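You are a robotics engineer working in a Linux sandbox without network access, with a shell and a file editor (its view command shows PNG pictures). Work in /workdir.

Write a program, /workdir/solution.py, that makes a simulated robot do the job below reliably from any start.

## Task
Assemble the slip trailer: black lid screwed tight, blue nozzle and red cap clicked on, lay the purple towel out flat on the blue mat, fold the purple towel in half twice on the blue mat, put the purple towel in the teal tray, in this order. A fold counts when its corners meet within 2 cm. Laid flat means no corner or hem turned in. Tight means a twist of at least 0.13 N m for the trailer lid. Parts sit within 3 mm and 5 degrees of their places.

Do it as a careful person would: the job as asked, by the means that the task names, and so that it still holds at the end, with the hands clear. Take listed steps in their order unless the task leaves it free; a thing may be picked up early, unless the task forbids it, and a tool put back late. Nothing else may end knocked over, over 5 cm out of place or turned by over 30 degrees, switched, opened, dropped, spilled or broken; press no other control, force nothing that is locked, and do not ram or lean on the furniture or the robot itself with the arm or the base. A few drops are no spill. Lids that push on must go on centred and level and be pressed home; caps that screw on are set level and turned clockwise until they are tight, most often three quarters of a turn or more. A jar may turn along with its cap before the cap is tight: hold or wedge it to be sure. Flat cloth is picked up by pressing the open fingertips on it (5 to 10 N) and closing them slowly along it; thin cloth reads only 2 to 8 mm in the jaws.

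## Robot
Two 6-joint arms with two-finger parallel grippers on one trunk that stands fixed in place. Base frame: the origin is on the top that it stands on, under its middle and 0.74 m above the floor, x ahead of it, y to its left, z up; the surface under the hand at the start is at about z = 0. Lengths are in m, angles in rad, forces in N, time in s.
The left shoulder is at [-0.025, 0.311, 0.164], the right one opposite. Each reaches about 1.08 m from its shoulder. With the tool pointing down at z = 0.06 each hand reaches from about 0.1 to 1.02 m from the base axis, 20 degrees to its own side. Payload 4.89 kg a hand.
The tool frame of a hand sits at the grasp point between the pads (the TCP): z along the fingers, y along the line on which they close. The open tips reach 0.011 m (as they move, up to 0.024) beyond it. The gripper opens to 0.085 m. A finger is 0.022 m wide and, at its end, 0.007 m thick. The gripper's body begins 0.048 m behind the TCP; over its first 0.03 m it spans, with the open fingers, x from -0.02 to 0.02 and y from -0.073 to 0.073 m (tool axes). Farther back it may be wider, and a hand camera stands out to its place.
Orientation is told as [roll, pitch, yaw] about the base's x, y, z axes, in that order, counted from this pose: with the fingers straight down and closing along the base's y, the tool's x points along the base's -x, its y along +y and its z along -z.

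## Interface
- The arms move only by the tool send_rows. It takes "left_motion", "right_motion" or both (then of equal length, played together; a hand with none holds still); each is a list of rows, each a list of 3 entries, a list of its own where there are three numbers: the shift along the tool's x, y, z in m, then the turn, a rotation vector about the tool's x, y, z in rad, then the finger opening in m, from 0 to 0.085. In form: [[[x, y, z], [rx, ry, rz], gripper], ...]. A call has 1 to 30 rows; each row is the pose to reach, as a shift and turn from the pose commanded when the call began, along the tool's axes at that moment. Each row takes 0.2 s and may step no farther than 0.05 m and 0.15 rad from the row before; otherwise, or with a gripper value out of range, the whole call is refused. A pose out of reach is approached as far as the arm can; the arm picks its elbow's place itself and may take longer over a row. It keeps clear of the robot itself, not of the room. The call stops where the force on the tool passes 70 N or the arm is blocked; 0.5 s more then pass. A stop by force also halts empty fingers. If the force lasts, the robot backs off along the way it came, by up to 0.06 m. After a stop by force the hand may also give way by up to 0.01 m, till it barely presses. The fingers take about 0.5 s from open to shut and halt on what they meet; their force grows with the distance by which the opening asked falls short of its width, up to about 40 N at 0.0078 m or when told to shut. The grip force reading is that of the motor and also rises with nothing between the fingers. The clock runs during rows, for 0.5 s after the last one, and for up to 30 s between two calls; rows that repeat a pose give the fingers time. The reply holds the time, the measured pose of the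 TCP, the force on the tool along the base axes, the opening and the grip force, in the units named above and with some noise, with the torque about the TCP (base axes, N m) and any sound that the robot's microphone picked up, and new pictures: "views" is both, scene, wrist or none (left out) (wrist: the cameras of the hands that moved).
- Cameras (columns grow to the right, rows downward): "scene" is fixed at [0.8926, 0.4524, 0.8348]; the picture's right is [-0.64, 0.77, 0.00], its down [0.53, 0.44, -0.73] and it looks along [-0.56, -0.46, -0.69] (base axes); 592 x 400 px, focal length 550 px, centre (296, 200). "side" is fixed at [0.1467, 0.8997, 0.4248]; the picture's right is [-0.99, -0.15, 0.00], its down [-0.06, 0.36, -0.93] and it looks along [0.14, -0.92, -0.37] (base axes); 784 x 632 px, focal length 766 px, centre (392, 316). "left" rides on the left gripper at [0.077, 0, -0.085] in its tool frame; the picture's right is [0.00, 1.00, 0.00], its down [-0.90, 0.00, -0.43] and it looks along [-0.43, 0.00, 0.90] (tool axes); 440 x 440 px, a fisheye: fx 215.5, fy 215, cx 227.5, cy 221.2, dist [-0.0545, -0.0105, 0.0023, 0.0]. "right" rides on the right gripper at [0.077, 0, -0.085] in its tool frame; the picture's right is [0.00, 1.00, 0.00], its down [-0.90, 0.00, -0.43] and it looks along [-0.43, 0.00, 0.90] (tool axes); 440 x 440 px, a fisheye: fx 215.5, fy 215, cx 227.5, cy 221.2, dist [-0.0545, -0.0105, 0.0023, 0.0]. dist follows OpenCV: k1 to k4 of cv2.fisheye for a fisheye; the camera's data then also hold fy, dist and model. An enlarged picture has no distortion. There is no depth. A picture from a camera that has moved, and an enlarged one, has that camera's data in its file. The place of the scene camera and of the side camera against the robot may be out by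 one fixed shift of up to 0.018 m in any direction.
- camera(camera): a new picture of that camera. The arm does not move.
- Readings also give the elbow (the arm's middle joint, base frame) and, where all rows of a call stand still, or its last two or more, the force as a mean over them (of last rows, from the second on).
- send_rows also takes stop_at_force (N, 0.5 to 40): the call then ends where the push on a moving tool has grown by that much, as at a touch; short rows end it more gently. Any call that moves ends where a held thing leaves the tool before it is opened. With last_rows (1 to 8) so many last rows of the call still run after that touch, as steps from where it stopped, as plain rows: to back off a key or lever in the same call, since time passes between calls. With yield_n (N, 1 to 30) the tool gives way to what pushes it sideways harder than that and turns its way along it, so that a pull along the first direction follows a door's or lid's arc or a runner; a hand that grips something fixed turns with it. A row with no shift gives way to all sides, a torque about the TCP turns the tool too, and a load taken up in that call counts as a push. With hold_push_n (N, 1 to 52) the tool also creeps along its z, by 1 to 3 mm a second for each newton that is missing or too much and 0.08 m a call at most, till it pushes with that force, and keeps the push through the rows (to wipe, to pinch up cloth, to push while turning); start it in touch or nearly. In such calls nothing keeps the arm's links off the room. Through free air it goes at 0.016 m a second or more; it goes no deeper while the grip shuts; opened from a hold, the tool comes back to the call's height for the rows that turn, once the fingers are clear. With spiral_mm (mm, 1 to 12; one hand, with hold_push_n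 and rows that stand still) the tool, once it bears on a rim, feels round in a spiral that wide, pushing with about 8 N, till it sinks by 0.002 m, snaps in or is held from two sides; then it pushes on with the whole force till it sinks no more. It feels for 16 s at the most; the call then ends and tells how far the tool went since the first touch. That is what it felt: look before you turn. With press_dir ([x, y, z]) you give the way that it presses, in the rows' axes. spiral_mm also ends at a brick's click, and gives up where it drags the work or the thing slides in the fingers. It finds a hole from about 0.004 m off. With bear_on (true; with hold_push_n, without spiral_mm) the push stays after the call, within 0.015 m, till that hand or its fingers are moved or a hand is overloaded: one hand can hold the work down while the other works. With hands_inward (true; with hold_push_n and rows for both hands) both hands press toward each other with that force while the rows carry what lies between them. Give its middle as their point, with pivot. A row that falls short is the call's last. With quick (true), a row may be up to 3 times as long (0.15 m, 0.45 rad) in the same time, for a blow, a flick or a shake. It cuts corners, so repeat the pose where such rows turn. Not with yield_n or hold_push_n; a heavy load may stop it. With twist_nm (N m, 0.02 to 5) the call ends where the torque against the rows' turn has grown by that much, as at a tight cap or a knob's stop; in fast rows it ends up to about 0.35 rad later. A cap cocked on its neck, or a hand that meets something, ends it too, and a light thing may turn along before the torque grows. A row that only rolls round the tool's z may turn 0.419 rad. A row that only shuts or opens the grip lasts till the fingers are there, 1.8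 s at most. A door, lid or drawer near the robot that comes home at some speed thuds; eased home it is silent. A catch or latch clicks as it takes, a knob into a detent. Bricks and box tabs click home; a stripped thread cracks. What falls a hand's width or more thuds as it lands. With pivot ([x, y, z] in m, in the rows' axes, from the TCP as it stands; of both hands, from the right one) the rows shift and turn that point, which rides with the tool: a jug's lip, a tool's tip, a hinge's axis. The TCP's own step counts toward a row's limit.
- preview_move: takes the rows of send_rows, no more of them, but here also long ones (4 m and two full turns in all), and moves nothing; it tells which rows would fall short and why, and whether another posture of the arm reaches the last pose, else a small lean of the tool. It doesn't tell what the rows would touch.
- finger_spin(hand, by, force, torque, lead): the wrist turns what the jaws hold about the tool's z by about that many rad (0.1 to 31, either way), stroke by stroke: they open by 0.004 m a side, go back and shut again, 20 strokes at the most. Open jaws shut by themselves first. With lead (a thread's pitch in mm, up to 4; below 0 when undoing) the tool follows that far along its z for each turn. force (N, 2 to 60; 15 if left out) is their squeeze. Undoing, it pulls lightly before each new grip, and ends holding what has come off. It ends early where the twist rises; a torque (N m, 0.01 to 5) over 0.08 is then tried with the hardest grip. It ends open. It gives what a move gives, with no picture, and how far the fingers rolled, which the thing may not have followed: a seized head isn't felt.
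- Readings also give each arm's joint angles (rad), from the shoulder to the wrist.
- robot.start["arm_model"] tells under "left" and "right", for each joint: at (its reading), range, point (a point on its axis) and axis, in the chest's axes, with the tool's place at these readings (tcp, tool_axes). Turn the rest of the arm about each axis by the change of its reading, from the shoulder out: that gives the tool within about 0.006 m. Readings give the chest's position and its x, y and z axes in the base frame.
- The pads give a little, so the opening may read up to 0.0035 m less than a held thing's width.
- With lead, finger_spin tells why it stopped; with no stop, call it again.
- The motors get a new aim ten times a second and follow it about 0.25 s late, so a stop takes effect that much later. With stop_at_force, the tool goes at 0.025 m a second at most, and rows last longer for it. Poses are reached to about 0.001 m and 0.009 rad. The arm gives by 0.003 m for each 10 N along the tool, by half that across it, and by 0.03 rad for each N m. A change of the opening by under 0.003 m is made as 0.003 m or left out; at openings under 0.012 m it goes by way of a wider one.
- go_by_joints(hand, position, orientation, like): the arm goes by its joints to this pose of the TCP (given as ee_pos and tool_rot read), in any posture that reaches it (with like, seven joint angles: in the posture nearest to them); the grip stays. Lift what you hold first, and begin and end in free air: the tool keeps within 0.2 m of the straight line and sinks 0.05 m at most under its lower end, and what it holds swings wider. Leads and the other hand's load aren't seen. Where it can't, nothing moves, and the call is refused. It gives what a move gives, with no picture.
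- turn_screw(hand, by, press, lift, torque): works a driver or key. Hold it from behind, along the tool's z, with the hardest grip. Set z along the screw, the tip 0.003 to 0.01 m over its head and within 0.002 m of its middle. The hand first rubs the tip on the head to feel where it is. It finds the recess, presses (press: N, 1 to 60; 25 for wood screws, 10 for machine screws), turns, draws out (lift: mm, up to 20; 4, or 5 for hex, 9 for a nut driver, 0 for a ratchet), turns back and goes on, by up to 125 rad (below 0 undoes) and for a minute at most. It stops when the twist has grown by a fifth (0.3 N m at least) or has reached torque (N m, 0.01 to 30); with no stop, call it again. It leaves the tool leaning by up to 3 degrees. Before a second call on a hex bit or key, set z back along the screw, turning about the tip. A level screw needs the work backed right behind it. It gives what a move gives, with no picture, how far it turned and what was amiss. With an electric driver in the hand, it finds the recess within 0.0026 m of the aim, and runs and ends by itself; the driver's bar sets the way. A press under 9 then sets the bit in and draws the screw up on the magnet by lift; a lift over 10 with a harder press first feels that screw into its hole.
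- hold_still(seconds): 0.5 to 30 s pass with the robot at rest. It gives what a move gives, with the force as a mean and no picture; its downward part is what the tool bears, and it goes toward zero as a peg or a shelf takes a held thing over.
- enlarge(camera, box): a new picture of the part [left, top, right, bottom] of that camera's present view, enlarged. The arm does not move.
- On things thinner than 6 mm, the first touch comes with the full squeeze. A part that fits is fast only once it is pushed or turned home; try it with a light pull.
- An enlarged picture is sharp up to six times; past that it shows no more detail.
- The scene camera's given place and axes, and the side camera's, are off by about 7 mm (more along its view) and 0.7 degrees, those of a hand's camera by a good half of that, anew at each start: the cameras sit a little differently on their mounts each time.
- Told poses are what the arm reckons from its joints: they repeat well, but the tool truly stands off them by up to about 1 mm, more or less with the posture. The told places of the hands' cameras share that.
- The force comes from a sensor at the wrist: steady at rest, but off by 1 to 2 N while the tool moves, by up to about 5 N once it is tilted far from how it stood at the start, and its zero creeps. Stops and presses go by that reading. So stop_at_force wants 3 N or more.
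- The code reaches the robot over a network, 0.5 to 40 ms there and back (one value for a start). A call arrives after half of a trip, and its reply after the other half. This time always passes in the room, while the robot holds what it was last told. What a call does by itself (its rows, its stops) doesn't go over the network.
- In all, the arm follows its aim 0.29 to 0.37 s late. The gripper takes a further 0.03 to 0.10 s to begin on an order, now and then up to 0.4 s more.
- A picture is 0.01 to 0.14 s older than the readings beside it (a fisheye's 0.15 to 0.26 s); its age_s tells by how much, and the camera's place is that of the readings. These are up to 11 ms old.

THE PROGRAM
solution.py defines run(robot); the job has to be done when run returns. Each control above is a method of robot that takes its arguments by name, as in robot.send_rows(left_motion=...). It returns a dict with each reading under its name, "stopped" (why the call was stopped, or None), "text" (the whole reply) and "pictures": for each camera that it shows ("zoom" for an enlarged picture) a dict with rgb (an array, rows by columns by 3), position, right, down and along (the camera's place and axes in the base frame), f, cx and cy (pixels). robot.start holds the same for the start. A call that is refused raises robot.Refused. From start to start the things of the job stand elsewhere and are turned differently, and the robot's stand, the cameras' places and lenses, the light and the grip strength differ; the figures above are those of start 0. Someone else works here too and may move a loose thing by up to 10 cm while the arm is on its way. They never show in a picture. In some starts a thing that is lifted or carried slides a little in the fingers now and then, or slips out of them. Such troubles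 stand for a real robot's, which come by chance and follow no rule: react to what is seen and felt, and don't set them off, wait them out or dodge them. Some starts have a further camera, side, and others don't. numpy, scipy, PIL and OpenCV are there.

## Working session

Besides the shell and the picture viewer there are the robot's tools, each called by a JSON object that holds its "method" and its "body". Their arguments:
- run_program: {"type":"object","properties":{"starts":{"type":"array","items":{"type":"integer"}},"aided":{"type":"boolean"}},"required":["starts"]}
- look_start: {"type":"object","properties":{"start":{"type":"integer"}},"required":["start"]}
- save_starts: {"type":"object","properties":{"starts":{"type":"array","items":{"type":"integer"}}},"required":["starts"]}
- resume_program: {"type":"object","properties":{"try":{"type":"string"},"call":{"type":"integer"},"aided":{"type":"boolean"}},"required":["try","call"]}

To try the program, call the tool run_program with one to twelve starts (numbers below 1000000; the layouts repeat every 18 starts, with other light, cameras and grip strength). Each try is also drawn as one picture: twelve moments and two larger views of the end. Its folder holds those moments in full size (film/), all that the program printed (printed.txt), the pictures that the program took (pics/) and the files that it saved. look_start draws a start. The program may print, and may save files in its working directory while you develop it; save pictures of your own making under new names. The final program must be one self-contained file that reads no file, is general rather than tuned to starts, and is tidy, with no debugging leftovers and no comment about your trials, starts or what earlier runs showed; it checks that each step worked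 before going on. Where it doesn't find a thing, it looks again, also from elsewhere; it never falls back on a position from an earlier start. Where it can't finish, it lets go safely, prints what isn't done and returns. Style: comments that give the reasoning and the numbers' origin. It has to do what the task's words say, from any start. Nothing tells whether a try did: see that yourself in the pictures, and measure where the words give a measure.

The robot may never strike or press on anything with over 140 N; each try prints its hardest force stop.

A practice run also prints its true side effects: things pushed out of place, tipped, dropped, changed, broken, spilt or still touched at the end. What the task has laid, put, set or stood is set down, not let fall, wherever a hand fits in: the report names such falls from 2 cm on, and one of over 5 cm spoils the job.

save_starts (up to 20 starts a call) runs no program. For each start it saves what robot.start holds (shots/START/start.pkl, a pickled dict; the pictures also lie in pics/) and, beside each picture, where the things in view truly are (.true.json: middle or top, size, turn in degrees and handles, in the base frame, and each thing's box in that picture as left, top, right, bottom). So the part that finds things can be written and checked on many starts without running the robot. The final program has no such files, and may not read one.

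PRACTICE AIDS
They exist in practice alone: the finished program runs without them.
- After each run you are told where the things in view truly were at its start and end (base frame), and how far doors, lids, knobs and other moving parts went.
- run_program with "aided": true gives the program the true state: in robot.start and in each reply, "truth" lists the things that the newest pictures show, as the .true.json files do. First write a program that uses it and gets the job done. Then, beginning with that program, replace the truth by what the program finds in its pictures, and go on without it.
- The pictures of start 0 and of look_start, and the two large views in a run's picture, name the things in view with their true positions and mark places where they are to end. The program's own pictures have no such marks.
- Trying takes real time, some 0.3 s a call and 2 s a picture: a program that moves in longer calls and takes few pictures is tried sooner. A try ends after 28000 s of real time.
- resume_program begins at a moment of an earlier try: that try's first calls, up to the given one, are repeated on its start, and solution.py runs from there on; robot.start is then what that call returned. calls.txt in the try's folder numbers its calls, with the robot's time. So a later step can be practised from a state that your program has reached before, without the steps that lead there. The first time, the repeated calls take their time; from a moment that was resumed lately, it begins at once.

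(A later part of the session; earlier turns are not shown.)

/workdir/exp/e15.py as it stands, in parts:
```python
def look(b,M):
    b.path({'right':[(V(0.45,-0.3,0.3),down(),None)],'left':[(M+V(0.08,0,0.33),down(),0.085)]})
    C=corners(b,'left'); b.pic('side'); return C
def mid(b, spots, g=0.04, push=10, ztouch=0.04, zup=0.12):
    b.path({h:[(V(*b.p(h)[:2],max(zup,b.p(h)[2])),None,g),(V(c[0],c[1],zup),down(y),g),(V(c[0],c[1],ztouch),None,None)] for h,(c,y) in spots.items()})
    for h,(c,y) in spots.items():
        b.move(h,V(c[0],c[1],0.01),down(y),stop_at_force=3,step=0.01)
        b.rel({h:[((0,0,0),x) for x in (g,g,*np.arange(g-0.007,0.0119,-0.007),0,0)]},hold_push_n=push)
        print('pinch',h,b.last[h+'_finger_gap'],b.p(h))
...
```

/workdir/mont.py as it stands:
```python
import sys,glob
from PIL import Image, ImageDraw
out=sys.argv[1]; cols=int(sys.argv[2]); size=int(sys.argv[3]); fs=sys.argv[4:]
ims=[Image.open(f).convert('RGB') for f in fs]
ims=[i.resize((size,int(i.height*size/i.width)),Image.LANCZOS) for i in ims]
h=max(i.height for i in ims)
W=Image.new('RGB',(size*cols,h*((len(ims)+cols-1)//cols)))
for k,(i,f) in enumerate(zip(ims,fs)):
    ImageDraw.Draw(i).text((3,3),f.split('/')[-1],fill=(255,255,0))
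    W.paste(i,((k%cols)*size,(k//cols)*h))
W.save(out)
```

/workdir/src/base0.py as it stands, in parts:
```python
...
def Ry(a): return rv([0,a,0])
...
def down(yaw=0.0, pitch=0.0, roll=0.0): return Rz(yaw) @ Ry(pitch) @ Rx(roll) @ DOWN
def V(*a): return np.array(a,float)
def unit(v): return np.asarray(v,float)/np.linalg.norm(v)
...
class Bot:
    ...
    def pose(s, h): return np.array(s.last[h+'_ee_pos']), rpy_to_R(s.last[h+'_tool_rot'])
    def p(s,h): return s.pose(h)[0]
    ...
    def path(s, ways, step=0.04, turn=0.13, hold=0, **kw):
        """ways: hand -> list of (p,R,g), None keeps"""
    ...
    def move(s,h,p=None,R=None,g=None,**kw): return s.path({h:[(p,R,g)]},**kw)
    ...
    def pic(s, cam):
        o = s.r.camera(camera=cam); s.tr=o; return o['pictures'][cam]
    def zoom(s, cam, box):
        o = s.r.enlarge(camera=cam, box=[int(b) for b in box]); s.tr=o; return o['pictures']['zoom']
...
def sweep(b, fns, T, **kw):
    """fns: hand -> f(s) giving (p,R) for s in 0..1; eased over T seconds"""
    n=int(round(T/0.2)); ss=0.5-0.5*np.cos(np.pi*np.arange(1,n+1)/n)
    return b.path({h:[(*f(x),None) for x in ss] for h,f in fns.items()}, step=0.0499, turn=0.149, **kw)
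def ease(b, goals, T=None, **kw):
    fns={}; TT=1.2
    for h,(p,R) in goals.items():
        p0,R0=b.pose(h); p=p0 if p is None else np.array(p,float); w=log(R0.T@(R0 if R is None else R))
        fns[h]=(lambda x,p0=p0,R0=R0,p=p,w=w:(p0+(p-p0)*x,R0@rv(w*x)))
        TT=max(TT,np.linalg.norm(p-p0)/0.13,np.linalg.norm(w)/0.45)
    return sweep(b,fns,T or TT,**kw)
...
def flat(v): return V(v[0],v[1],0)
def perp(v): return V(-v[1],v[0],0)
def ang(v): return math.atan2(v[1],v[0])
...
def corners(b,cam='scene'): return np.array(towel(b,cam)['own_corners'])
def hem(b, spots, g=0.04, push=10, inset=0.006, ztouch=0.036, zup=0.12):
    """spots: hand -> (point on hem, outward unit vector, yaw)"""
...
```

View /workdir/v/m.png

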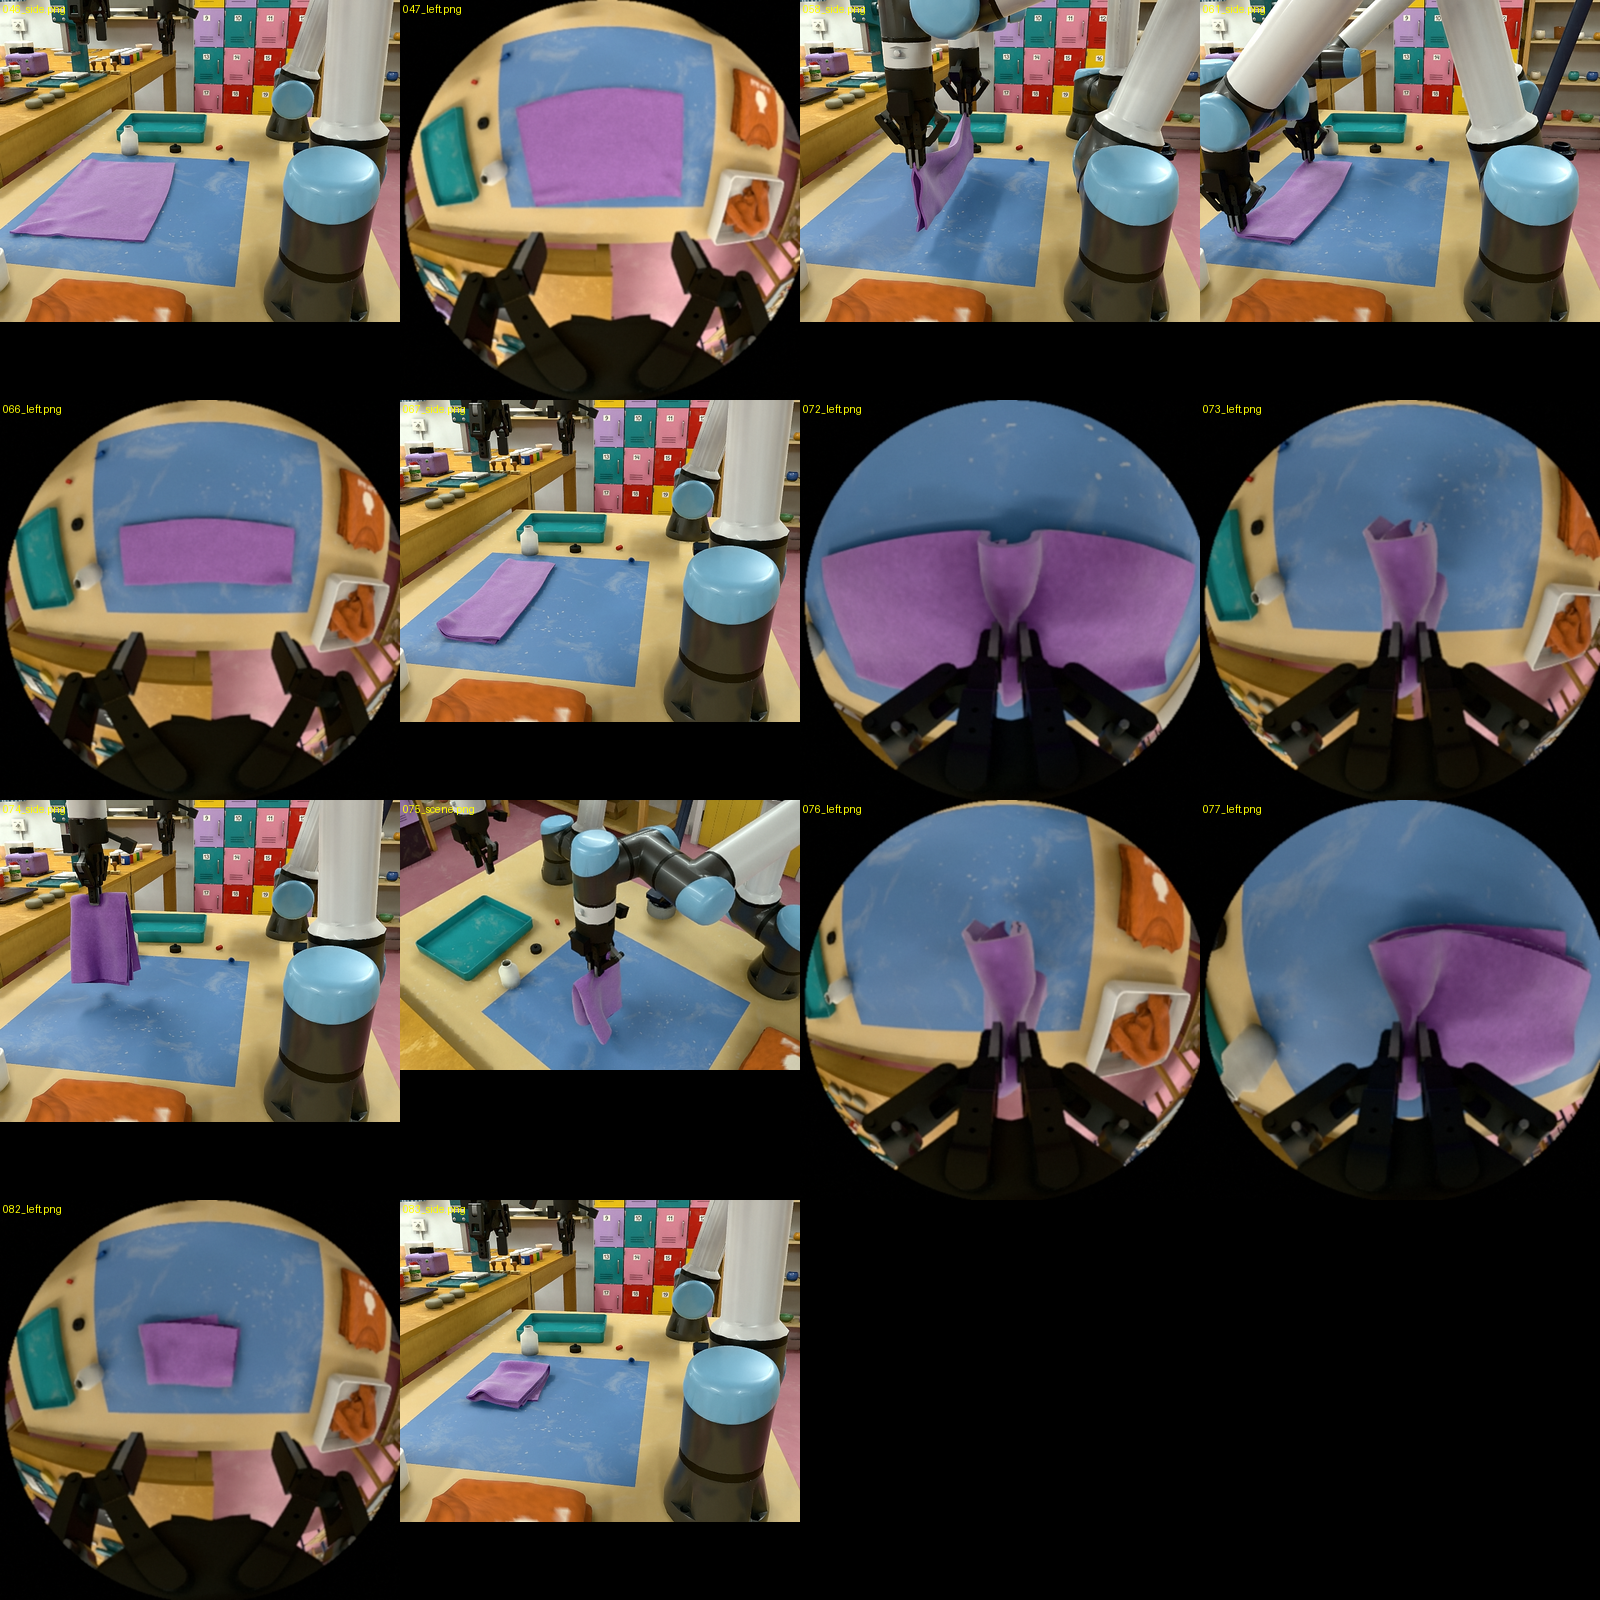

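```bash
cd /workdir && cat runs/016_start0/calls.txt | tail -32 | tr '\n' ';' | cut -c1-1200
sed -n '1,/^def run/p' exp/e15.py | head -n -1 > exp/common.py
cat >> exp/common.py <<'E'
def spread(C):
    D=C[:,None]-C[None]; print('SPREAD xy %.1f 3d %.1f'%(1e3*np.linalg.norm(D[...,:2],axis=2).max(),1e3*np.linalg.norm(D,axis=2).max()))
E
cat > exp/e16.py <<'E'
def run(robot):
    b=Bot(robot); M=V(0.42,0.125,0); h='right'
    C=corners(b,'left'); b.move('left',V(0.4,0.5,0.35))
    a,c=flat(C[1]+C[2])/2,flat(C[0]+C[3])/2; e=unit(a-c); n=-perp(e)
    mid(b,{h:((a+c)/2+0.04*n,ang(n))},g=0.06,ztouch=0.05)
    b.pic(h)
    ease(b,{h:(b.p(h)+V(0,0,0.22),None)},views='wrist'); corners(b,'side'); b.pic('scene')
    ease(b,{h:(M+V(-0.13,0,0.25),down(np.pi/2))})
    p0,R0=b.pose(h)
    sweep(b,{h:lambda s:(p0+V(0.25*s,0,-0.21*min(1,s/0.85)),Ry(0.95*min(1,s/0.85))@R0)},5)
    corners(b,'side'); b.pic(h)
    b.move(h,g=0.03,hold=1); b.move(h,b.p(h)+V(0.05,0,0.02),step=0.02); b.move(h,b.p(h)+V(0,0,0.15))
    spread(look(b,M))
E
cat src/base0.py src/kin0.py exp/common.py exp/e16.py > solution.py
```

```text
32 71.3 s camera;33 71.3 s camera;34 71.3 s camera;35 75.5 s send_rows;36 77.1 s send_rows;37 80.4 s send_rows;38 82.0 s send_rows;39 90.1 s send_rows;40 92.1 s send_rows;41 94.0 s send_rows;42 94.1 s camera;43 98.4 s send_rows;44 98.4 s camera;45 100.2 s send_rows;46 101.7 s send_rows;47 105.0 s send_rows;48 105.0 s camera;49 105.0 s camera;50 107.8 s send_rows;51 109.8 s send_rows;52 114.2 s send_rows;53 114.2 s camera;54 116.6 s send_rows;55 116.6 s camera;56 116.6 s camera;57 118.5 s send_rows;58 123.3 s send_rows;59 124.8 s send_rows;60 126.3 s send_rows;61 128.0 s send_rows;62 128.1 s camera;63 128.1 s camera;
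```

{"method": "resume_program", "body": {"try": "016_start0", "call": 48, "aided": true}}

```text
start 0: the program crashed; ended at 133 s after 15 calls; force stops 0; side effects: none; picture: runs/017_start0/film.png
truly, at the start (base frame, m): slip trailer bottle middle [0.543, -0.162, 0.042], turned 14.0 degrees; trailer lid middle [0.409, -0.198, 0.013], turned -108.0 degrees; trailer nozzle middle [0.233, -0.135, 0.007], turned -75.0 degrees; nozzle cap middle [0.278, -0.233, 0.008], turned 59.0 degrees; purple towel middle [0.3, 0.172, 0.021], its own corners [[0.219, 0.154, 0.003], [0.323, 0.248, 0.004], [0.432, 0.155, 0.003], [0.239, 0.075, 0.003]], 29% lying open; blue mat top [0.42, 0.125, 0.0], turned -90.0 degrees; teal tray top [0.489, -0.382, 0.004], turned -85.0 degrees; teal tray middle [0.489, -0.382, 0.02], turned 5.0 degrees
truly, at the end (base frame, m): slip trailer bottle middle [0.543, -0.162, 0.042], turned 14.0 degrees; trailer lid middle [0.409, -0.198, 0.013], turned -108.0 degrees; trailer nozzle middle [0.233, -0.135, 0.007], turned -75.0 degrees; nozzle cap middle [0.278, -0.233, 0.008], turned 59.0 degrees; purple towel middle [0.444, 0.138, 0.014], its own corners [[0.389, 0.074, 0.003], [0.351, 0.082, 0.031], [0.345, 0.08, 0.021], [0.352, 0.077, 0.019]], 26% lying open; blue mat top [0.42, 0.125, 0.0], turned -90.0 degrees; teal tray top [0.489, -0.382, 0.004], turned -85.0 degrees; folded orange t-shirt middle [0.351, 0.55, 0.031], turned -89.0 degrees; folded orange t-shirt middle [0.35, 0.542, 0.01], turned -91.0 degrees; orange t-shirt middle [0.655, 0.575, 0.036], its own corners (two of the hem, then the upper outer ends) [[0.585, 0.573, 0.006], [0.646, 0.574, 0.006], [0.685, 0.479, 0.005], [0.598, 0.656, 0.009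]], the middle of its top edge [0.74, 0.577, 0.007], 19% lying open; shirt basket middle [0.65, 0.57, 0.03], turned -90.0 degrees; clay pat middle [0.86, -0.2, 0.134], turned -79.0 degrees
TOWEL [[[0.438, -0.069, 0.007], [0.441, 0.316, 0.01], [0.448, 0.323, 0.003], [0.449, -0.066, 0.003]], 0.52, 0.033]
pinch right 0.0092 [0.4846 0.1276 0.0306]
TOWEL [[[0.42, 0.078, 0.064], [0.429, 0.151, 0.061], [0.426, 0.141, 0.055], [0.427, 0.121, 0.058]], 0.09, 0.252]
TOWEL [[[0.389, 0.074, 0.003], [0.352, 0.082, 0.031], [0.345, 0.08, 0.022], [0.353, 0.077, 0.019]], 0.25, 0.041]
Traceback (most recent call last):
  File "solution.py", line 198, in run
    b.move(h,g=0.03,hold=1); b.move(h,b.p(h)+V(0.05,0,0.02),step=0.02); b.move(h,b.p(h)+V(0,0,0.15))
                             ~~~~~~^^^^^^^^^^^^^^^^^^^^^^^^^^^^^^^^^^^
  File "solution.py", line 59, in move
    def move(s,h,p=None,R=None,g=None,**kw): return s.path({h:[(p,R,g)]},**kw)
                                                    ~~~~~~^^^^^^^^^^^^^^^^^^^^
  File "solution.py", line 53, in path
    if not kw: raise Halt(str(s.last['stopped'])+' err %.3f'%err)
               ^^^^^^^^^^^^^^^^^^^^^^^^^^^^^^^^^^^^^^^^^^^^^^^^^^
<run_path>.Halt: None err 0.028
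```

```bash
cd /workdir && R=$(ls -d runs/* | tail -1); python3 mont.py v/m.png 4 400 $(ls $R/pics/*.png | tail -8)
```

```text
(no output)
```

View /workdir/v/m.png

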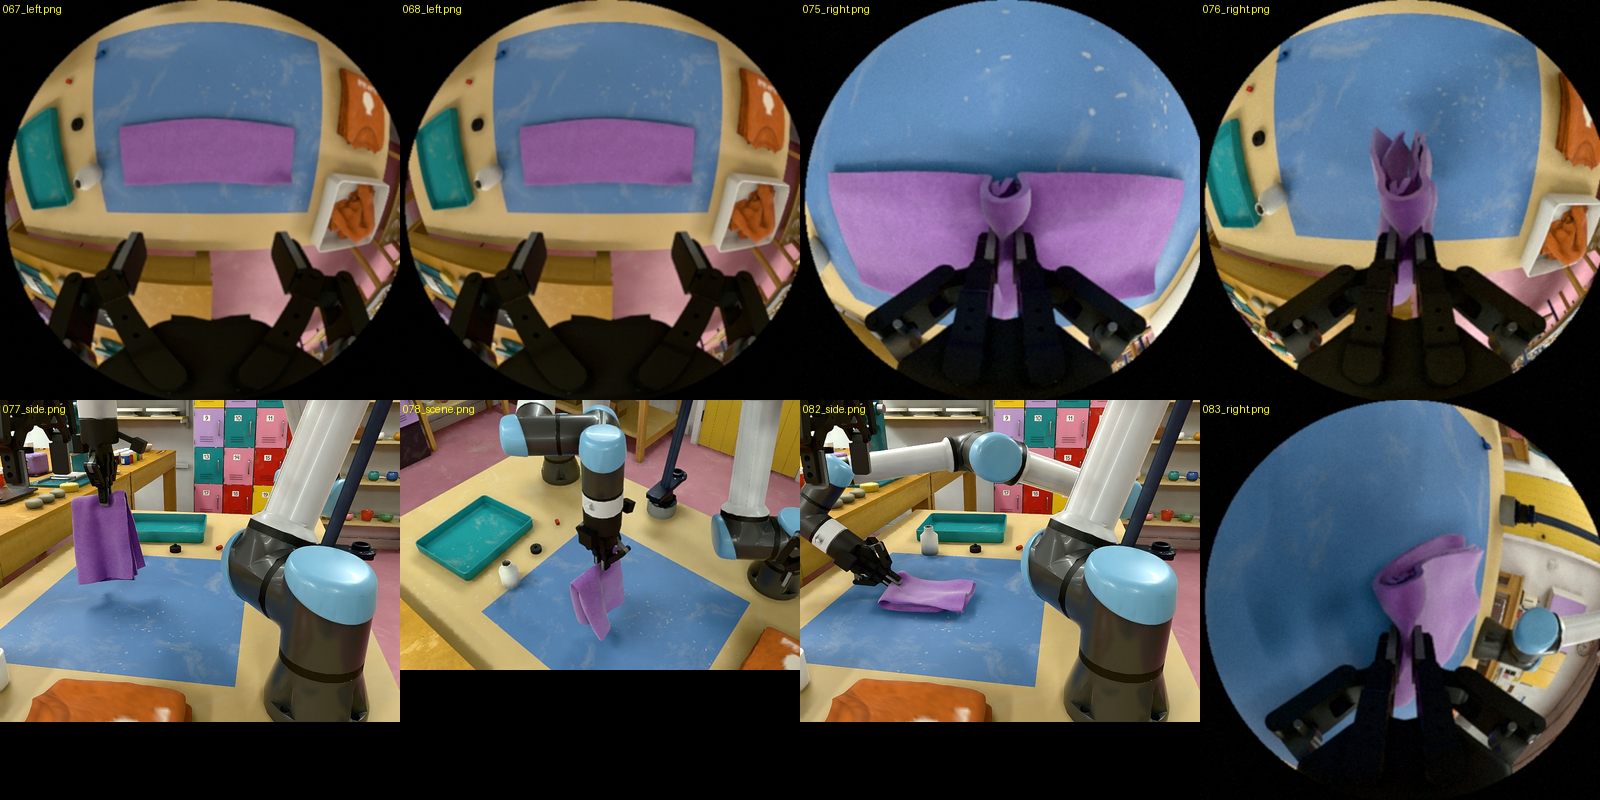

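```bash
cd /workdir && cat > exp/e16.py <<'E'
def run(robot):
    b=Bot(robot); M=V(0.42,0.125,0); h='right'
    C=corners(b,'left'); b.move('left',V(0.4,0.6,0.35))
    a,c=flat(C[1]+C[2])/2,flat(C[0]+C[3])/2; e=unit(a-c); n=-perp(e)
    mid(b,{h:((a+c)/2+0.05*n,ang(n))},g=0.06,ztouch=0.05)
    ease(b,{h:(b.p(h)+V(0,0,0.22),None)})
    ease(b,{h:(M+V(0,0.22,0.22),down(0))}); corners(b,'scene')
    p0,R0=b.pose(h)
    sweep(b,{h:lambda s:(p0+V(0,-0.35*s,-0.178*(0.35*s+0.65*s**2.2)),R0)},5.6)
    corners(b,'scene')
    b.move(h,g=0.04,hold=1); b.move(h,b.p(h)+V(0,0,0.15))
    C=look(b,M); spread(C); b.move('left',V(0.4,0.6,0.35))
    c=flat(C.mean(0))
    mid(b,{h:(c+V(0.055,-0.04,0),0.0)},g=0.06,ztouch=0.06); b.pic(h)
    ease(b,{h:(b.p(h)+V(0,0,0.22),None)}); spread(corners(b,'scene')); b.pic('side')
    T=V(0.489,-0.382,0); y=math.radians(5); u=V(math.cos(y),math.sin(y),0)
    ease(b,{h:(V(0.42,-0.1,0.33),down(y-np.pi/2))})
    ease(b,{h:(T-0.085*u+V(0,0,0.25),None)})
    ease(b,{h:(T-0.085*u+V(0,0,0.2),None)})
    p0,R0=b.pose(h)
    sweep(b,{h:lambda s:(p0+0.15*u*math.sin(s*np.pi/2)-UP*0.152*(0.3*s+0.7*(1-math.cos(s*np.pi/2))),R0)},4)
    spread(corners(b,'scene'))
    b.move(h,g=0.06,hold=1); b.move(h,b.p(h)+V(0,0,0.15)); b.move(h,T+V(0.05,0,0.22),down()); spread(corners(b,h))
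E
cat src/base0.py src/kin0.py exp/common.py exp/e16.py > solution.py
```

```text
(no output)
```

{"method": "resume_program", "body": {"try": "016_start0", "call": 48, "aided": true}}

```text
start 0: the program crashed; ended at 169 s after 30 calls; force stops 0; side effects: none; picture: runs/018_start0/film.png
truly, at the start (base frame, m): slip trailer bottle middle [0.543, -0.162, 0.042], turned 14.0 degrees; trailer lid middle [0.409, -0.198, 0.013], turned -108.0 degrees; trailer nozzle middle [0.233, -0.135, 0.007], turned -75.0 degrees; nozzle cap middle [0.278, -0.233, 0.008], turned 59.0 degrees; purple towel middle [0.3, 0.172, 0.021], its own corners [[0.219, 0.154, 0.003], [0.323, 0.248, 0.004], [0.432, 0.155, 0.003], [0.239, 0.075, 0.003]], 29% lying open; blue mat top [0.42, 0.125, 0.0], turned -90.0 degrees; teal tray top [0.489, -0.382, 0.004], turned -85.0 degrees; teal tray middle [0.489, -0.382, 0.02], turned 5.0 degrees
truly, at the end (base frame, m): slip trailer bottle middle [0.543, -0.162, 0.042], turned 14.0 degrees; trailer lid middle [0.409, -0.198, 0.013], turned -108.0 degrees; trailer nozzle middle [0.233, -0.135, 0.007], turned -75.0 degrees; nozzle cap middle [0.278, -0.233, 0.008], turned 59.0 degrees; purple towel middle [0.523, -0.39, 0.024], its own corners [[0.578, -0.323, 0.014], [0.601, -0.327, 0.02], [0.593, -0.328, 0.017], [0.592, -0.336, 0.01]], 23% lying open; blue mat top [0.42, 0.125, 0.0], turned -90.0 degrees; teal tray top [0.489, -0.382, 0.004], turned -85.0 degrees; teal tray middle [0.489, -0.382, 0.02], turned 5.0 degrees; clay pat middle [0.86, -0.35, 0.134], turned -81.0 degrees; folded orange t-shirt middle [0.351, 0.55, 0.031], turned -89.0 degrees; clay pat middle [0.86, -0.275, 0.134], turned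 -79.0 degrees; round sponge middle [0.87, -0.46, 0.134]; folded orange t-shirt middle [0.35, 0.542, 0.01], turned -91.0 degrees; clay pat middle [0.86, -0.2, 0.134], turned -79.0 degrees; orange t-shirt middle [0.655, 0.575, 0.036], its own corners (two of the hem, then the upper outer ends) [[0.585, 0.573, 0.006], [0.646, 0.574, 0.006], [0.685, 0.479, 0.005], [0.598, 0.656, 0.009]], the middle of its top edge [0.74, 0.577, 0.007], 19% lying open; shirt basket middle [0.65, 0.57, 0.03], turned -90.0 degrees
TOWEL [[[0.438, -0.069, 0.007], [0.441, 0.316, 0.01], [0.448, 0.323, 0.003], [0.449, -0.066, 0.003]], 0.52, 0.033]
pinch right 0.0097 [0.4946 0.127  0.0313]
TOWEL [[[0.356, 0.296, 0.035], [0.366, 0.365, 0.031], [0.364, 0.355, 0.027], [0.365, 0.34, 0.03]], 0.08, 0.222]
TOWEL [[[0.348, 0.134, 0.003], [0.368, 0.164, 0.022], [0.368, 0.163, 0.013], [0.368, 0.154, 0.009]], 0.25, 0.046]
TOWEL [[[0.348, 0.134, 0.003], [0.368, 0.164, 0.021], [0.368, 0.163, 0.013], [0.368, 0.155, 0.008]], 0.27, 0.037]
SPREAD xy 36.1 3d 40.3
pinch right 0.0165 [0.4193 0.1152 0.0377]
TOWEL [[[0.353, 0.137, 0.213], [0.379, 0.159, 0.218], [0.378, 0.15, 0.209], [0.38, 0.149, 0.202]], 0.1, 0.255]
SPREAD xy 34.1 3d 34.4
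TOWEL [[[0.583, -0.321, 0.012], [0.602, -0.338, 0.031], [0.593, -0.339, 0.026], [0.595, -0.344, 0.018]], 0.2, 0.059]
SPREAD xy 25.9 3d 31.8
Traceback (most recent call last):
  File "solution.py", line 209, in run
    b.move(h,g=0.06,hold=1); b.move(h,b.p(h)+V(0,0,0.15)); b.move(h,T+V(0.05,0,0.22),down()); spread(corners(b,h))
                             ~~~~~~^^^^^^^^^^^^^^^^^^^^^^
  File "solution.py", line 59, in move
    def move(s,h,p=None,R=None,g=None,**kw): return s.path({h:[(p,R,g)]},**kw)
                                                    ~~~~~~^^^^^^^^^^^^^^^^^^^^
  File "solution.py", line 53, in path
    if not kw: raise Halt(str(s.last['stopped'])+' err %.3f'%err)
               ^^^^^^^^^^^^^^^^^^^^^^^^^^^^^^^^^^^^^^^^^^^^^^^^^^
<run_path>.Halt: None err 0.009
```

```bash
cd /workdir && R=$(ls -d runs/* | tail -1); python3 mont.py v/m.png 4 400 $(ls $R/pics/*.png | tail -8)
```

```text
(no output)
```

View /workdir/v/m.png

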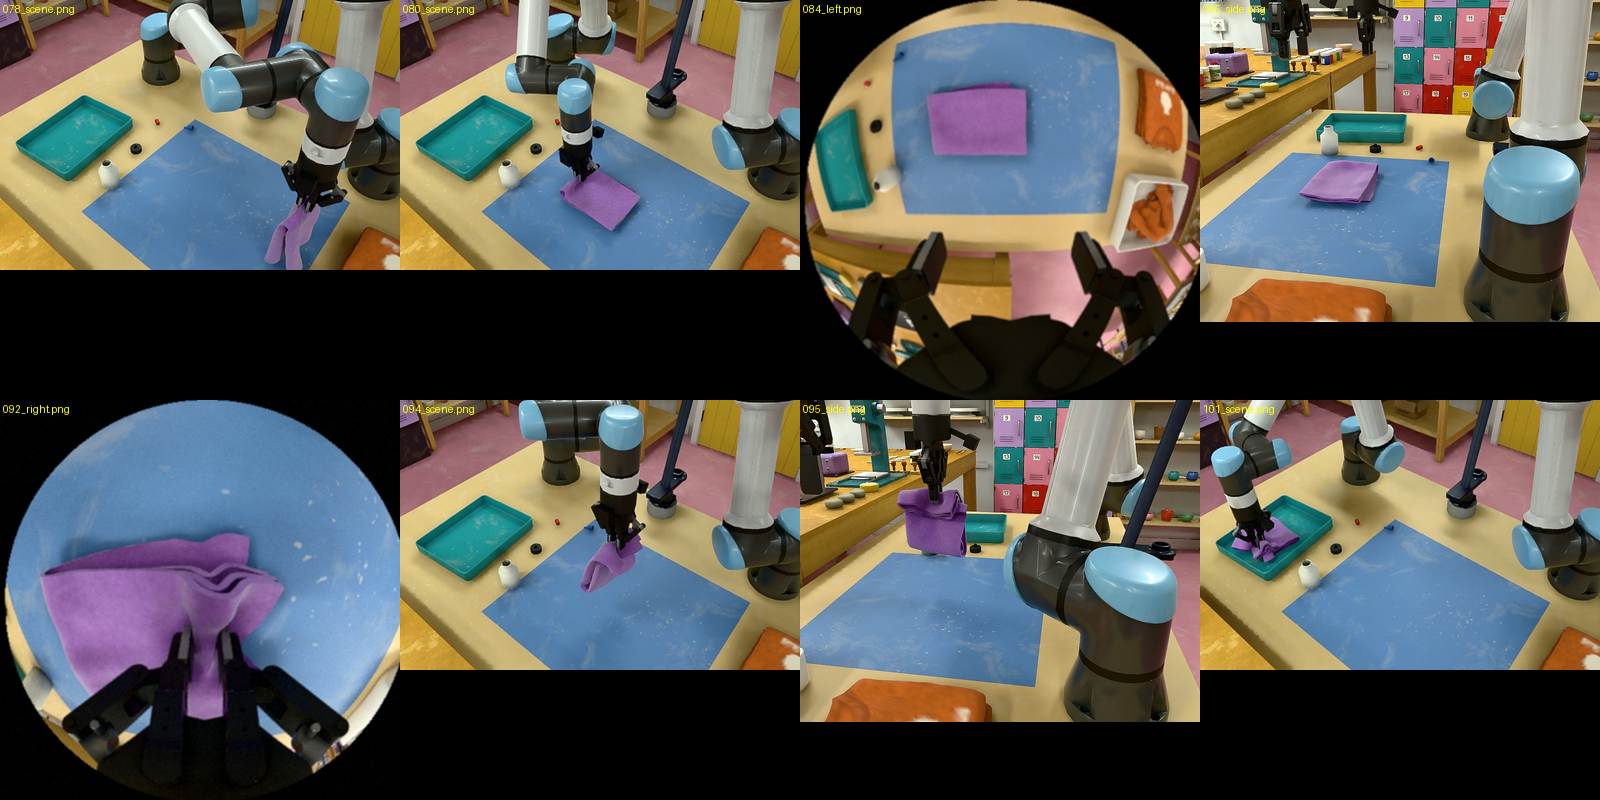

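```bash
cd /workdir
sed -i 's/if s.last\[.stopped.\] or err>0.008:/if s.last["stopped"] or err>0.015:/' src/base0.py
cat > exp/e17.py <<'E'
def run(robot):
    b=Bot(robot); M=V(0.42,0.125,0); h='left'
    C=corners(b,'left'); b.move('right',V(0.4,-0.5,0.35))
    a,c=flat(C[1]+C[2])/2,flat(C[0]+C[3])/2; e=unit(a-c); n=-perp(e)
    mid(b,{h:((a+c)/2+0.045*n+0.002*e,ang(n))},g=0.06,ztouch=0.05)
    ease(b,{h:(b.p(h)+V(0,0,0.22),None)})
    ease(b,{h:(M+V(-0.2,-0.04,0.22),down(np.pi/2))}); corners(b,'scene')
    p0,R0=b.pose(h); S=lambda s:min(1,s/0.9)
    sweep(b,{h:lambda s:(p0+V(0.31*s,0,-0.18*(0.3*S(s)+0.7*S(s)**2.2)),Ry(1.05*S(s)**2)@R0)},5.6)
    spread(corners(b,'side'))
    b.move(h,g=0.03,hold=1); b.move(h,b.p(h)+V(0.04,0,0.02),step=0.02); b.move(h,b.p(h)+V(0,0,0.15))
    C=look(b,M); spread(C); b.move('left',V(0.4,0.6,0.35))
    c=flat(C.mean(0)); h='right'
    mid(b,{h:(c+V(0.04,0.05,0),np.pi/2)},g=0.06,ztouch=0.06); b.pic(h)
    ease(b,{h:(b.p(h)+V(0,0,0.22),None)}); spread(corners(b,'scene'))
    T=V(0.489,-0.382,0); y=math.radians(5); u=-V(math.cos(y),math.sin(y),0)
    ease(b,{h:(V(0.42,-0.1,0.33),down(y+np.pi/2))})
    ease(b,{h:(T-0.085*u+V(0,0,0.25),None)})
    ease(b,{h:(T-0.085*u+V(0,0,0.2),None)})
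    p0,R0=b.pose(h)
    sweep(b,{h:lambda s:(p0+0.13*u*math.sin(s*np.pi/2)-UP*0.155*(0.3*s+0.7*(1-math.cos(s*np.pi/2))),R0)},4)
    spread(corners(b,'scene'))
    b.path({h:[(b.p(h)+u*(g-0.015)/2,None,g) for g in (0.025,0.035,0.045,0.055,0.065,0.065)]}); b.move(h,b.p(h)+V(0,0,0.15)); b.move(h,T+V(0.05,0,0.18),down()); spread(corners(b,h)); b.zoom('scene',[20,120,220,280])
E
cat src/base0.py src/kin0.py exp/common.py exp/e17.py > solution.py
```

```text
(no output)
```

{"method": "resume_program", "body": {"try": "016_start0", "call": 48, "aided": true}}

```text
start 0: the program ran to its end; ended at 171 s after 33 calls; force stops 0; side effects: none; picture: runs/019_start0/film.png
truly, at the start (base frame, m): slip trailer bottle middle [0.543, -0.162, 0.042], turned 14.0 degrees; trailer lid middle [0.409, -0.198, 0.013], turned -108.0 degrees; trailer nozzle middle [0.233, -0.135, 0.007], turned -75.0 degrees; nozzle cap middle [0.278, -0.233, 0.008], turned 59.0 degrees; purple towel middle [0.3, 0.172, 0.021], its own corners [[0.219, 0.154, 0.003], [0.323, 0.248, 0.004], [0.432, 0.155, 0.003], [0.239, 0.075, 0.003]], 29% lying open; blue mat top [0.42, 0.125, 0.0], turned -90.0 degrees; teal tray top [0.489, -0.382, 0.004], turned -85.0 degrees; teal tray middle [0.489, -0.382, 0.02], turned 5.0 degrees
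truly, at the end (base frame, m): slip trailer bottle middle [0.543, -0.162, 0.042], turned 14.0 degrees; trailer lid middle [0.409, -0.198, 0.013], turned -108.0 degrees; trailer nozzle middle [0.233, -0.135, 0.007], turned -75.0 degrees; nozzle cap middle [0.278, -0.233, 0.008], turned 59.0 degrees; purple towel middle [0.455, -0.374, 0.019], its own corners [[0.38, -0.455, 0.007], [0.38, -0.433, 0.027], [0.368, -0.432, 0.021], [0.37, -0.431, 0.015]], 25% lying open; blue mat top [0.42, 0.125, 0.0], turned -90.0 degrees; teal tray top [0.489, -0.382, 0.004], turned -85.0 degrees; teal tray middle [0.489, -0.382, 0.02], turned 5.0 degrees; folded orange t-shirt middle [0.351, 0.55, 0.031], turned -89.0 degrees; clay pat middle [0.86, -0.35, 0.134], turned -81.0 degrees; clay pat middle [0.86, -0.275, 0.134], turned -79.0 degrees; round sponge middle [0.87, -0.46, 0.134]; folded orange t-shirt middle [0.35, 0.542, 0.01], turned -91.0 degrees; clay pat middle [0.86, -0.2, 0.134], turned -79.0 degrees; orange t-shirt middle [0.655, 0.575, 0.036], its own corners (two of the hem, then the upper outer ends) [[0.585, 0.573, 0.006], [0.646, 0.574, 0.006], [0.685, 0.479, 0.005], [0.598, 0.656, 0.009]], the middle of its top edge [0.74, 0.577, 0.007], 19% lying open; shirt basket middle [0.65, 0.57, 0.03], turned -90.0 degrees
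TOWEL [[[0.438, -0.069, 0.007], [0.441, 0.316, 0.01], [0.448, 0.323, 0.003], [0.449, -0.066, 0.003]], 0.52, 0.033]
pinch left 0.0097 [0.4904 0.1275 0.0293]
TOWEL [[[0.25, -0.003, 0.034], [0.205, 0.021, 0.037], [0.213, 0.017, 0.023], [0.224, 0.018, 0.021]], 0.09, 0.226]
TOWEL [[[0.352, -0.001, 0.003], [0.347, 0.025, 0.024], [0.331, 0.024, 0.019], [0.334, 0.025, 0.012]], 0.26, 0.043]
SPREAD xy 32.6 3d 36.4
TOWEL [[[0.352, -0.001, 0.003], [0.347, 0.025, 0.024], [0.331, 0.023, 0.019], [0.333, 0.025, 0.012]], 0.27, 0.043]
SPREAD xy 32.2 3d 35.7
pinch right 0.0151 [0.3825 0.0697 0.0368]
TOWEL [[[0.366, 0.002, 0.197], [0.355, 0.031, 0.232], [0.346, 0.027, 0.219], [0.35, 0.029, 0.207]], 0.11, 0.257]
SPREAD xy 32.0 3d 46.8
TOWEL [[[0.415, -0.449, 0.008], [0.42, -0.425, 0.03], [0.413, -0.431, 0.019], [0.412, -0.428, 0.013]], 0.19, 0.059]
SPREAD xy 24.5 3d 32.9
TOWEL [[[0.38, -0.455, 0.007], [0.38, -0.433, 0.027], [0.368, -0.432, 0.021], [0.37, -0.431, 0.015]], 0.25, 0.045]
SPREAD xy 26.0 3d 29.7
```

```bash
cd /workdir && R=$(ls -d runs/* | tail -1); python3 mont.py v/m.png 4 400 $(ls $R/pics/*.png | tail -8)
```

```text
(no output)
```

View /workdir/v/m.png

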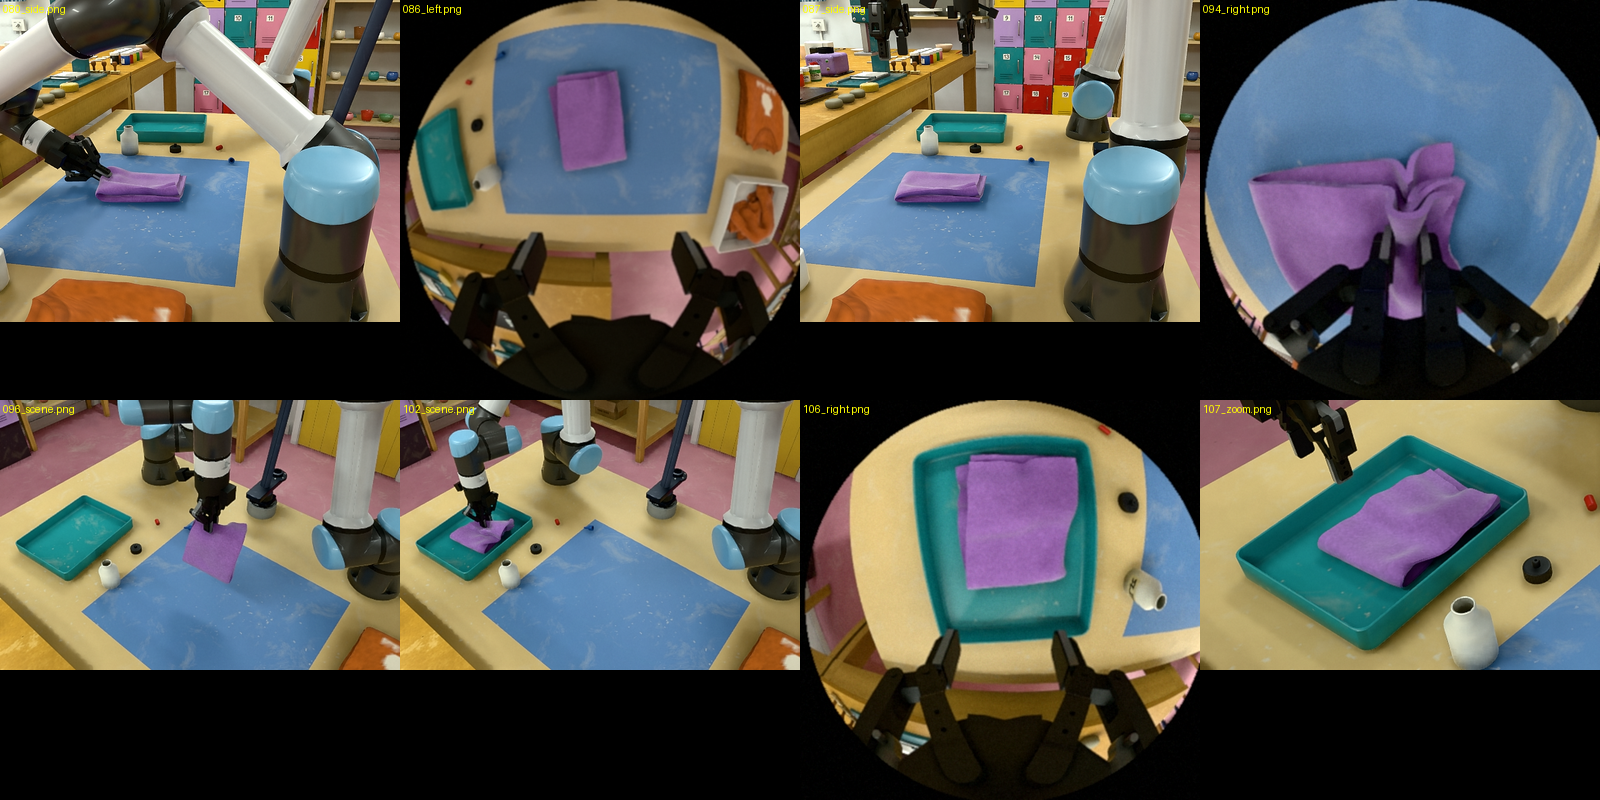

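```bash
cd /workdir
cat > exp/e18.py <<'E'
def run(robot):
    b=Bot(robot); M=V(0.42,0.125,0); h='left'
    C=corners(b,'left'); b.move('right',V(0.4,-0.5,0.35))
    B,A=flat(C[1]+C[2])/2,flat(C[0]+C[3])/2; e=unit(B-A); n=-perp(e); g=0.044; ins=0.004; d=0.045
    hem(b,{h:(A+d*n,-e,ang(n))},g=g,inset=ins,ztouch=0.045); b.pic(h)
    p0,R0=b.pose(h); a=(p0-A)@e; goal=B+d*n-a*e; p0=flat(p0); L=np.linalg.norm(goal-p0)
    sweep(b,{h:lambda s:(p0+(goal-p0)*(1-math.cos(np.pi*s))/2+V(0,0,0.03+0.022*s+0.40*L*math.sin(np.pi*s)),R0)},5)
    corners(b,'side'); b.pic(h); p=b.p(h)
    b.path({h:[(p+0.01*e,None,0.02),(p+0.02*e,None,0.04),(p+0.03*e,None,0.06),(p+0.05*e+0.004*UP,None,0.06)]},step=0.011); corners(b,h)
    b.move(h,p+0.11*e+0.02*UP,step=0.01); corners(b,h)
    b.move(h,b.p(h)+V(0,0,0.1))
    C=look(b,M); spread(C)
E
cat src/base0.py src/kin0.py exp/common.py exp/e18.py > solution.py
```

```text
(no output)
```

{"method": "resume_program", "body": {"try": "016_start0", "call": 48, "aided": true}}

```text
start 0: the program ran to its end; ended at 128 s after 17 calls; force stops 0; side effects: none; picture: runs/020_start0/film.png
truly, at the start (base frame, m): slip trailer bottle middle [0.543, -0.162, 0.042], turned 14.0 degrees; trailer lid middle [0.409, -0.198, 0.013], turned -108.0 degrees; trailer nozzle middle [0.233, -0.135, 0.007], turned -75.0 degrees; nozzle cap middle [0.278, -0.233, 0.008], turned 59.0 degrees; purple towel middle [0.3, 0.172, 0.021], its own corners [[0.219, 0.154, 0.003], [0.323, 0.248, 0.004], [0.432, 0.155, 0.003], [0.239, 0.075, 0.003]], 29% lying open; blue mat top [0.42, 0.125, 0.0], turned -90.0 degrees; teal tray top [0.489, -0.382, 0.004], turned -85.0 degrees; teal tray middle [0.489, -0.382, 0.02], turned 5.0 degrees
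truly, at the end (base frame, m): slip trailer bottle middle [0.543, -0.162, 0.042], turned 14.0 degrees; trailer lid middle [0.409, -0.198, 0.013], turned -108.0 degrees; trailer nozzle middle [0.233, -0.135, 0.007], turned -75.0 degrees; nozzle cap middle [0.278, -0.233, 0.008], turned 59.0 degrees; purple towel middle [0.501, 0.227, 0.015], its own corners [[0.438, 0.313, 0.05], [0.439, 0.308, 0.007], [0.445, 0.316, 0.003], [0.437, 0.28, 0.042]], 24% lying open; blue mat top [0.42, 0.125, 0.0], turned -90.0 degrees; teal tray top [0.489, -0.382, 0.004], turned -85.0 degrees; teal tray middle [0.489, -0.382, 0.02], turned 5.0 degrees; clay pat middle [0.86, -0.275, 0.134], turned -79.0 degrees; clay pat middle [0.86, -0.35, 0.134], turned -81.0 degrees
TOWEL [[[0.438, -0.069, 0.007], [0.441, 0.316, 0.01], [0.448, 0.323, 0.003], [0.449, -0.066, 0.003]], 0.52, 0.033]
pinch left 0.0073 [ 0.4896 -0.023   0.0292]
TOWEL [[[0.446, 0.257, 0.043], [0.44, 0.313, 0.01], [0.446, 0.321, 0.003], [0.441, 0.267, 0.032]], 0.24, 0.054]
TOWEL [[[0.437, 0.297, 0.05], [0.439, 0.308, 0.007], [0.445, 0.316, 0.003], [0.439, 0.281, 0.043]], 0.24, 0.061]
TOWEL [[[0.438, 0.313, 0.05], [0.439, 0.308, 0.007], [0.445, 0.316, 0.003], [0.437, 0.28, 0.042]], 0.24, 0.059]
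TOWEL [[[0.438, 0.313, 0.05], [0.439, 0.308, 0.007], [0.445, 0.316, 0.003], [0.437, 0.28, 0.042]], 0.24, 0.059]
SPREAD xy 36.9 3d 53.7
```

```bash
cd /workdir && R=$(ls -d runs/* | tail -1); python3 mont.py v/m.png 4 400 $(ls $R/pics/*.png | tail -7)
```

```text
(no output)
```

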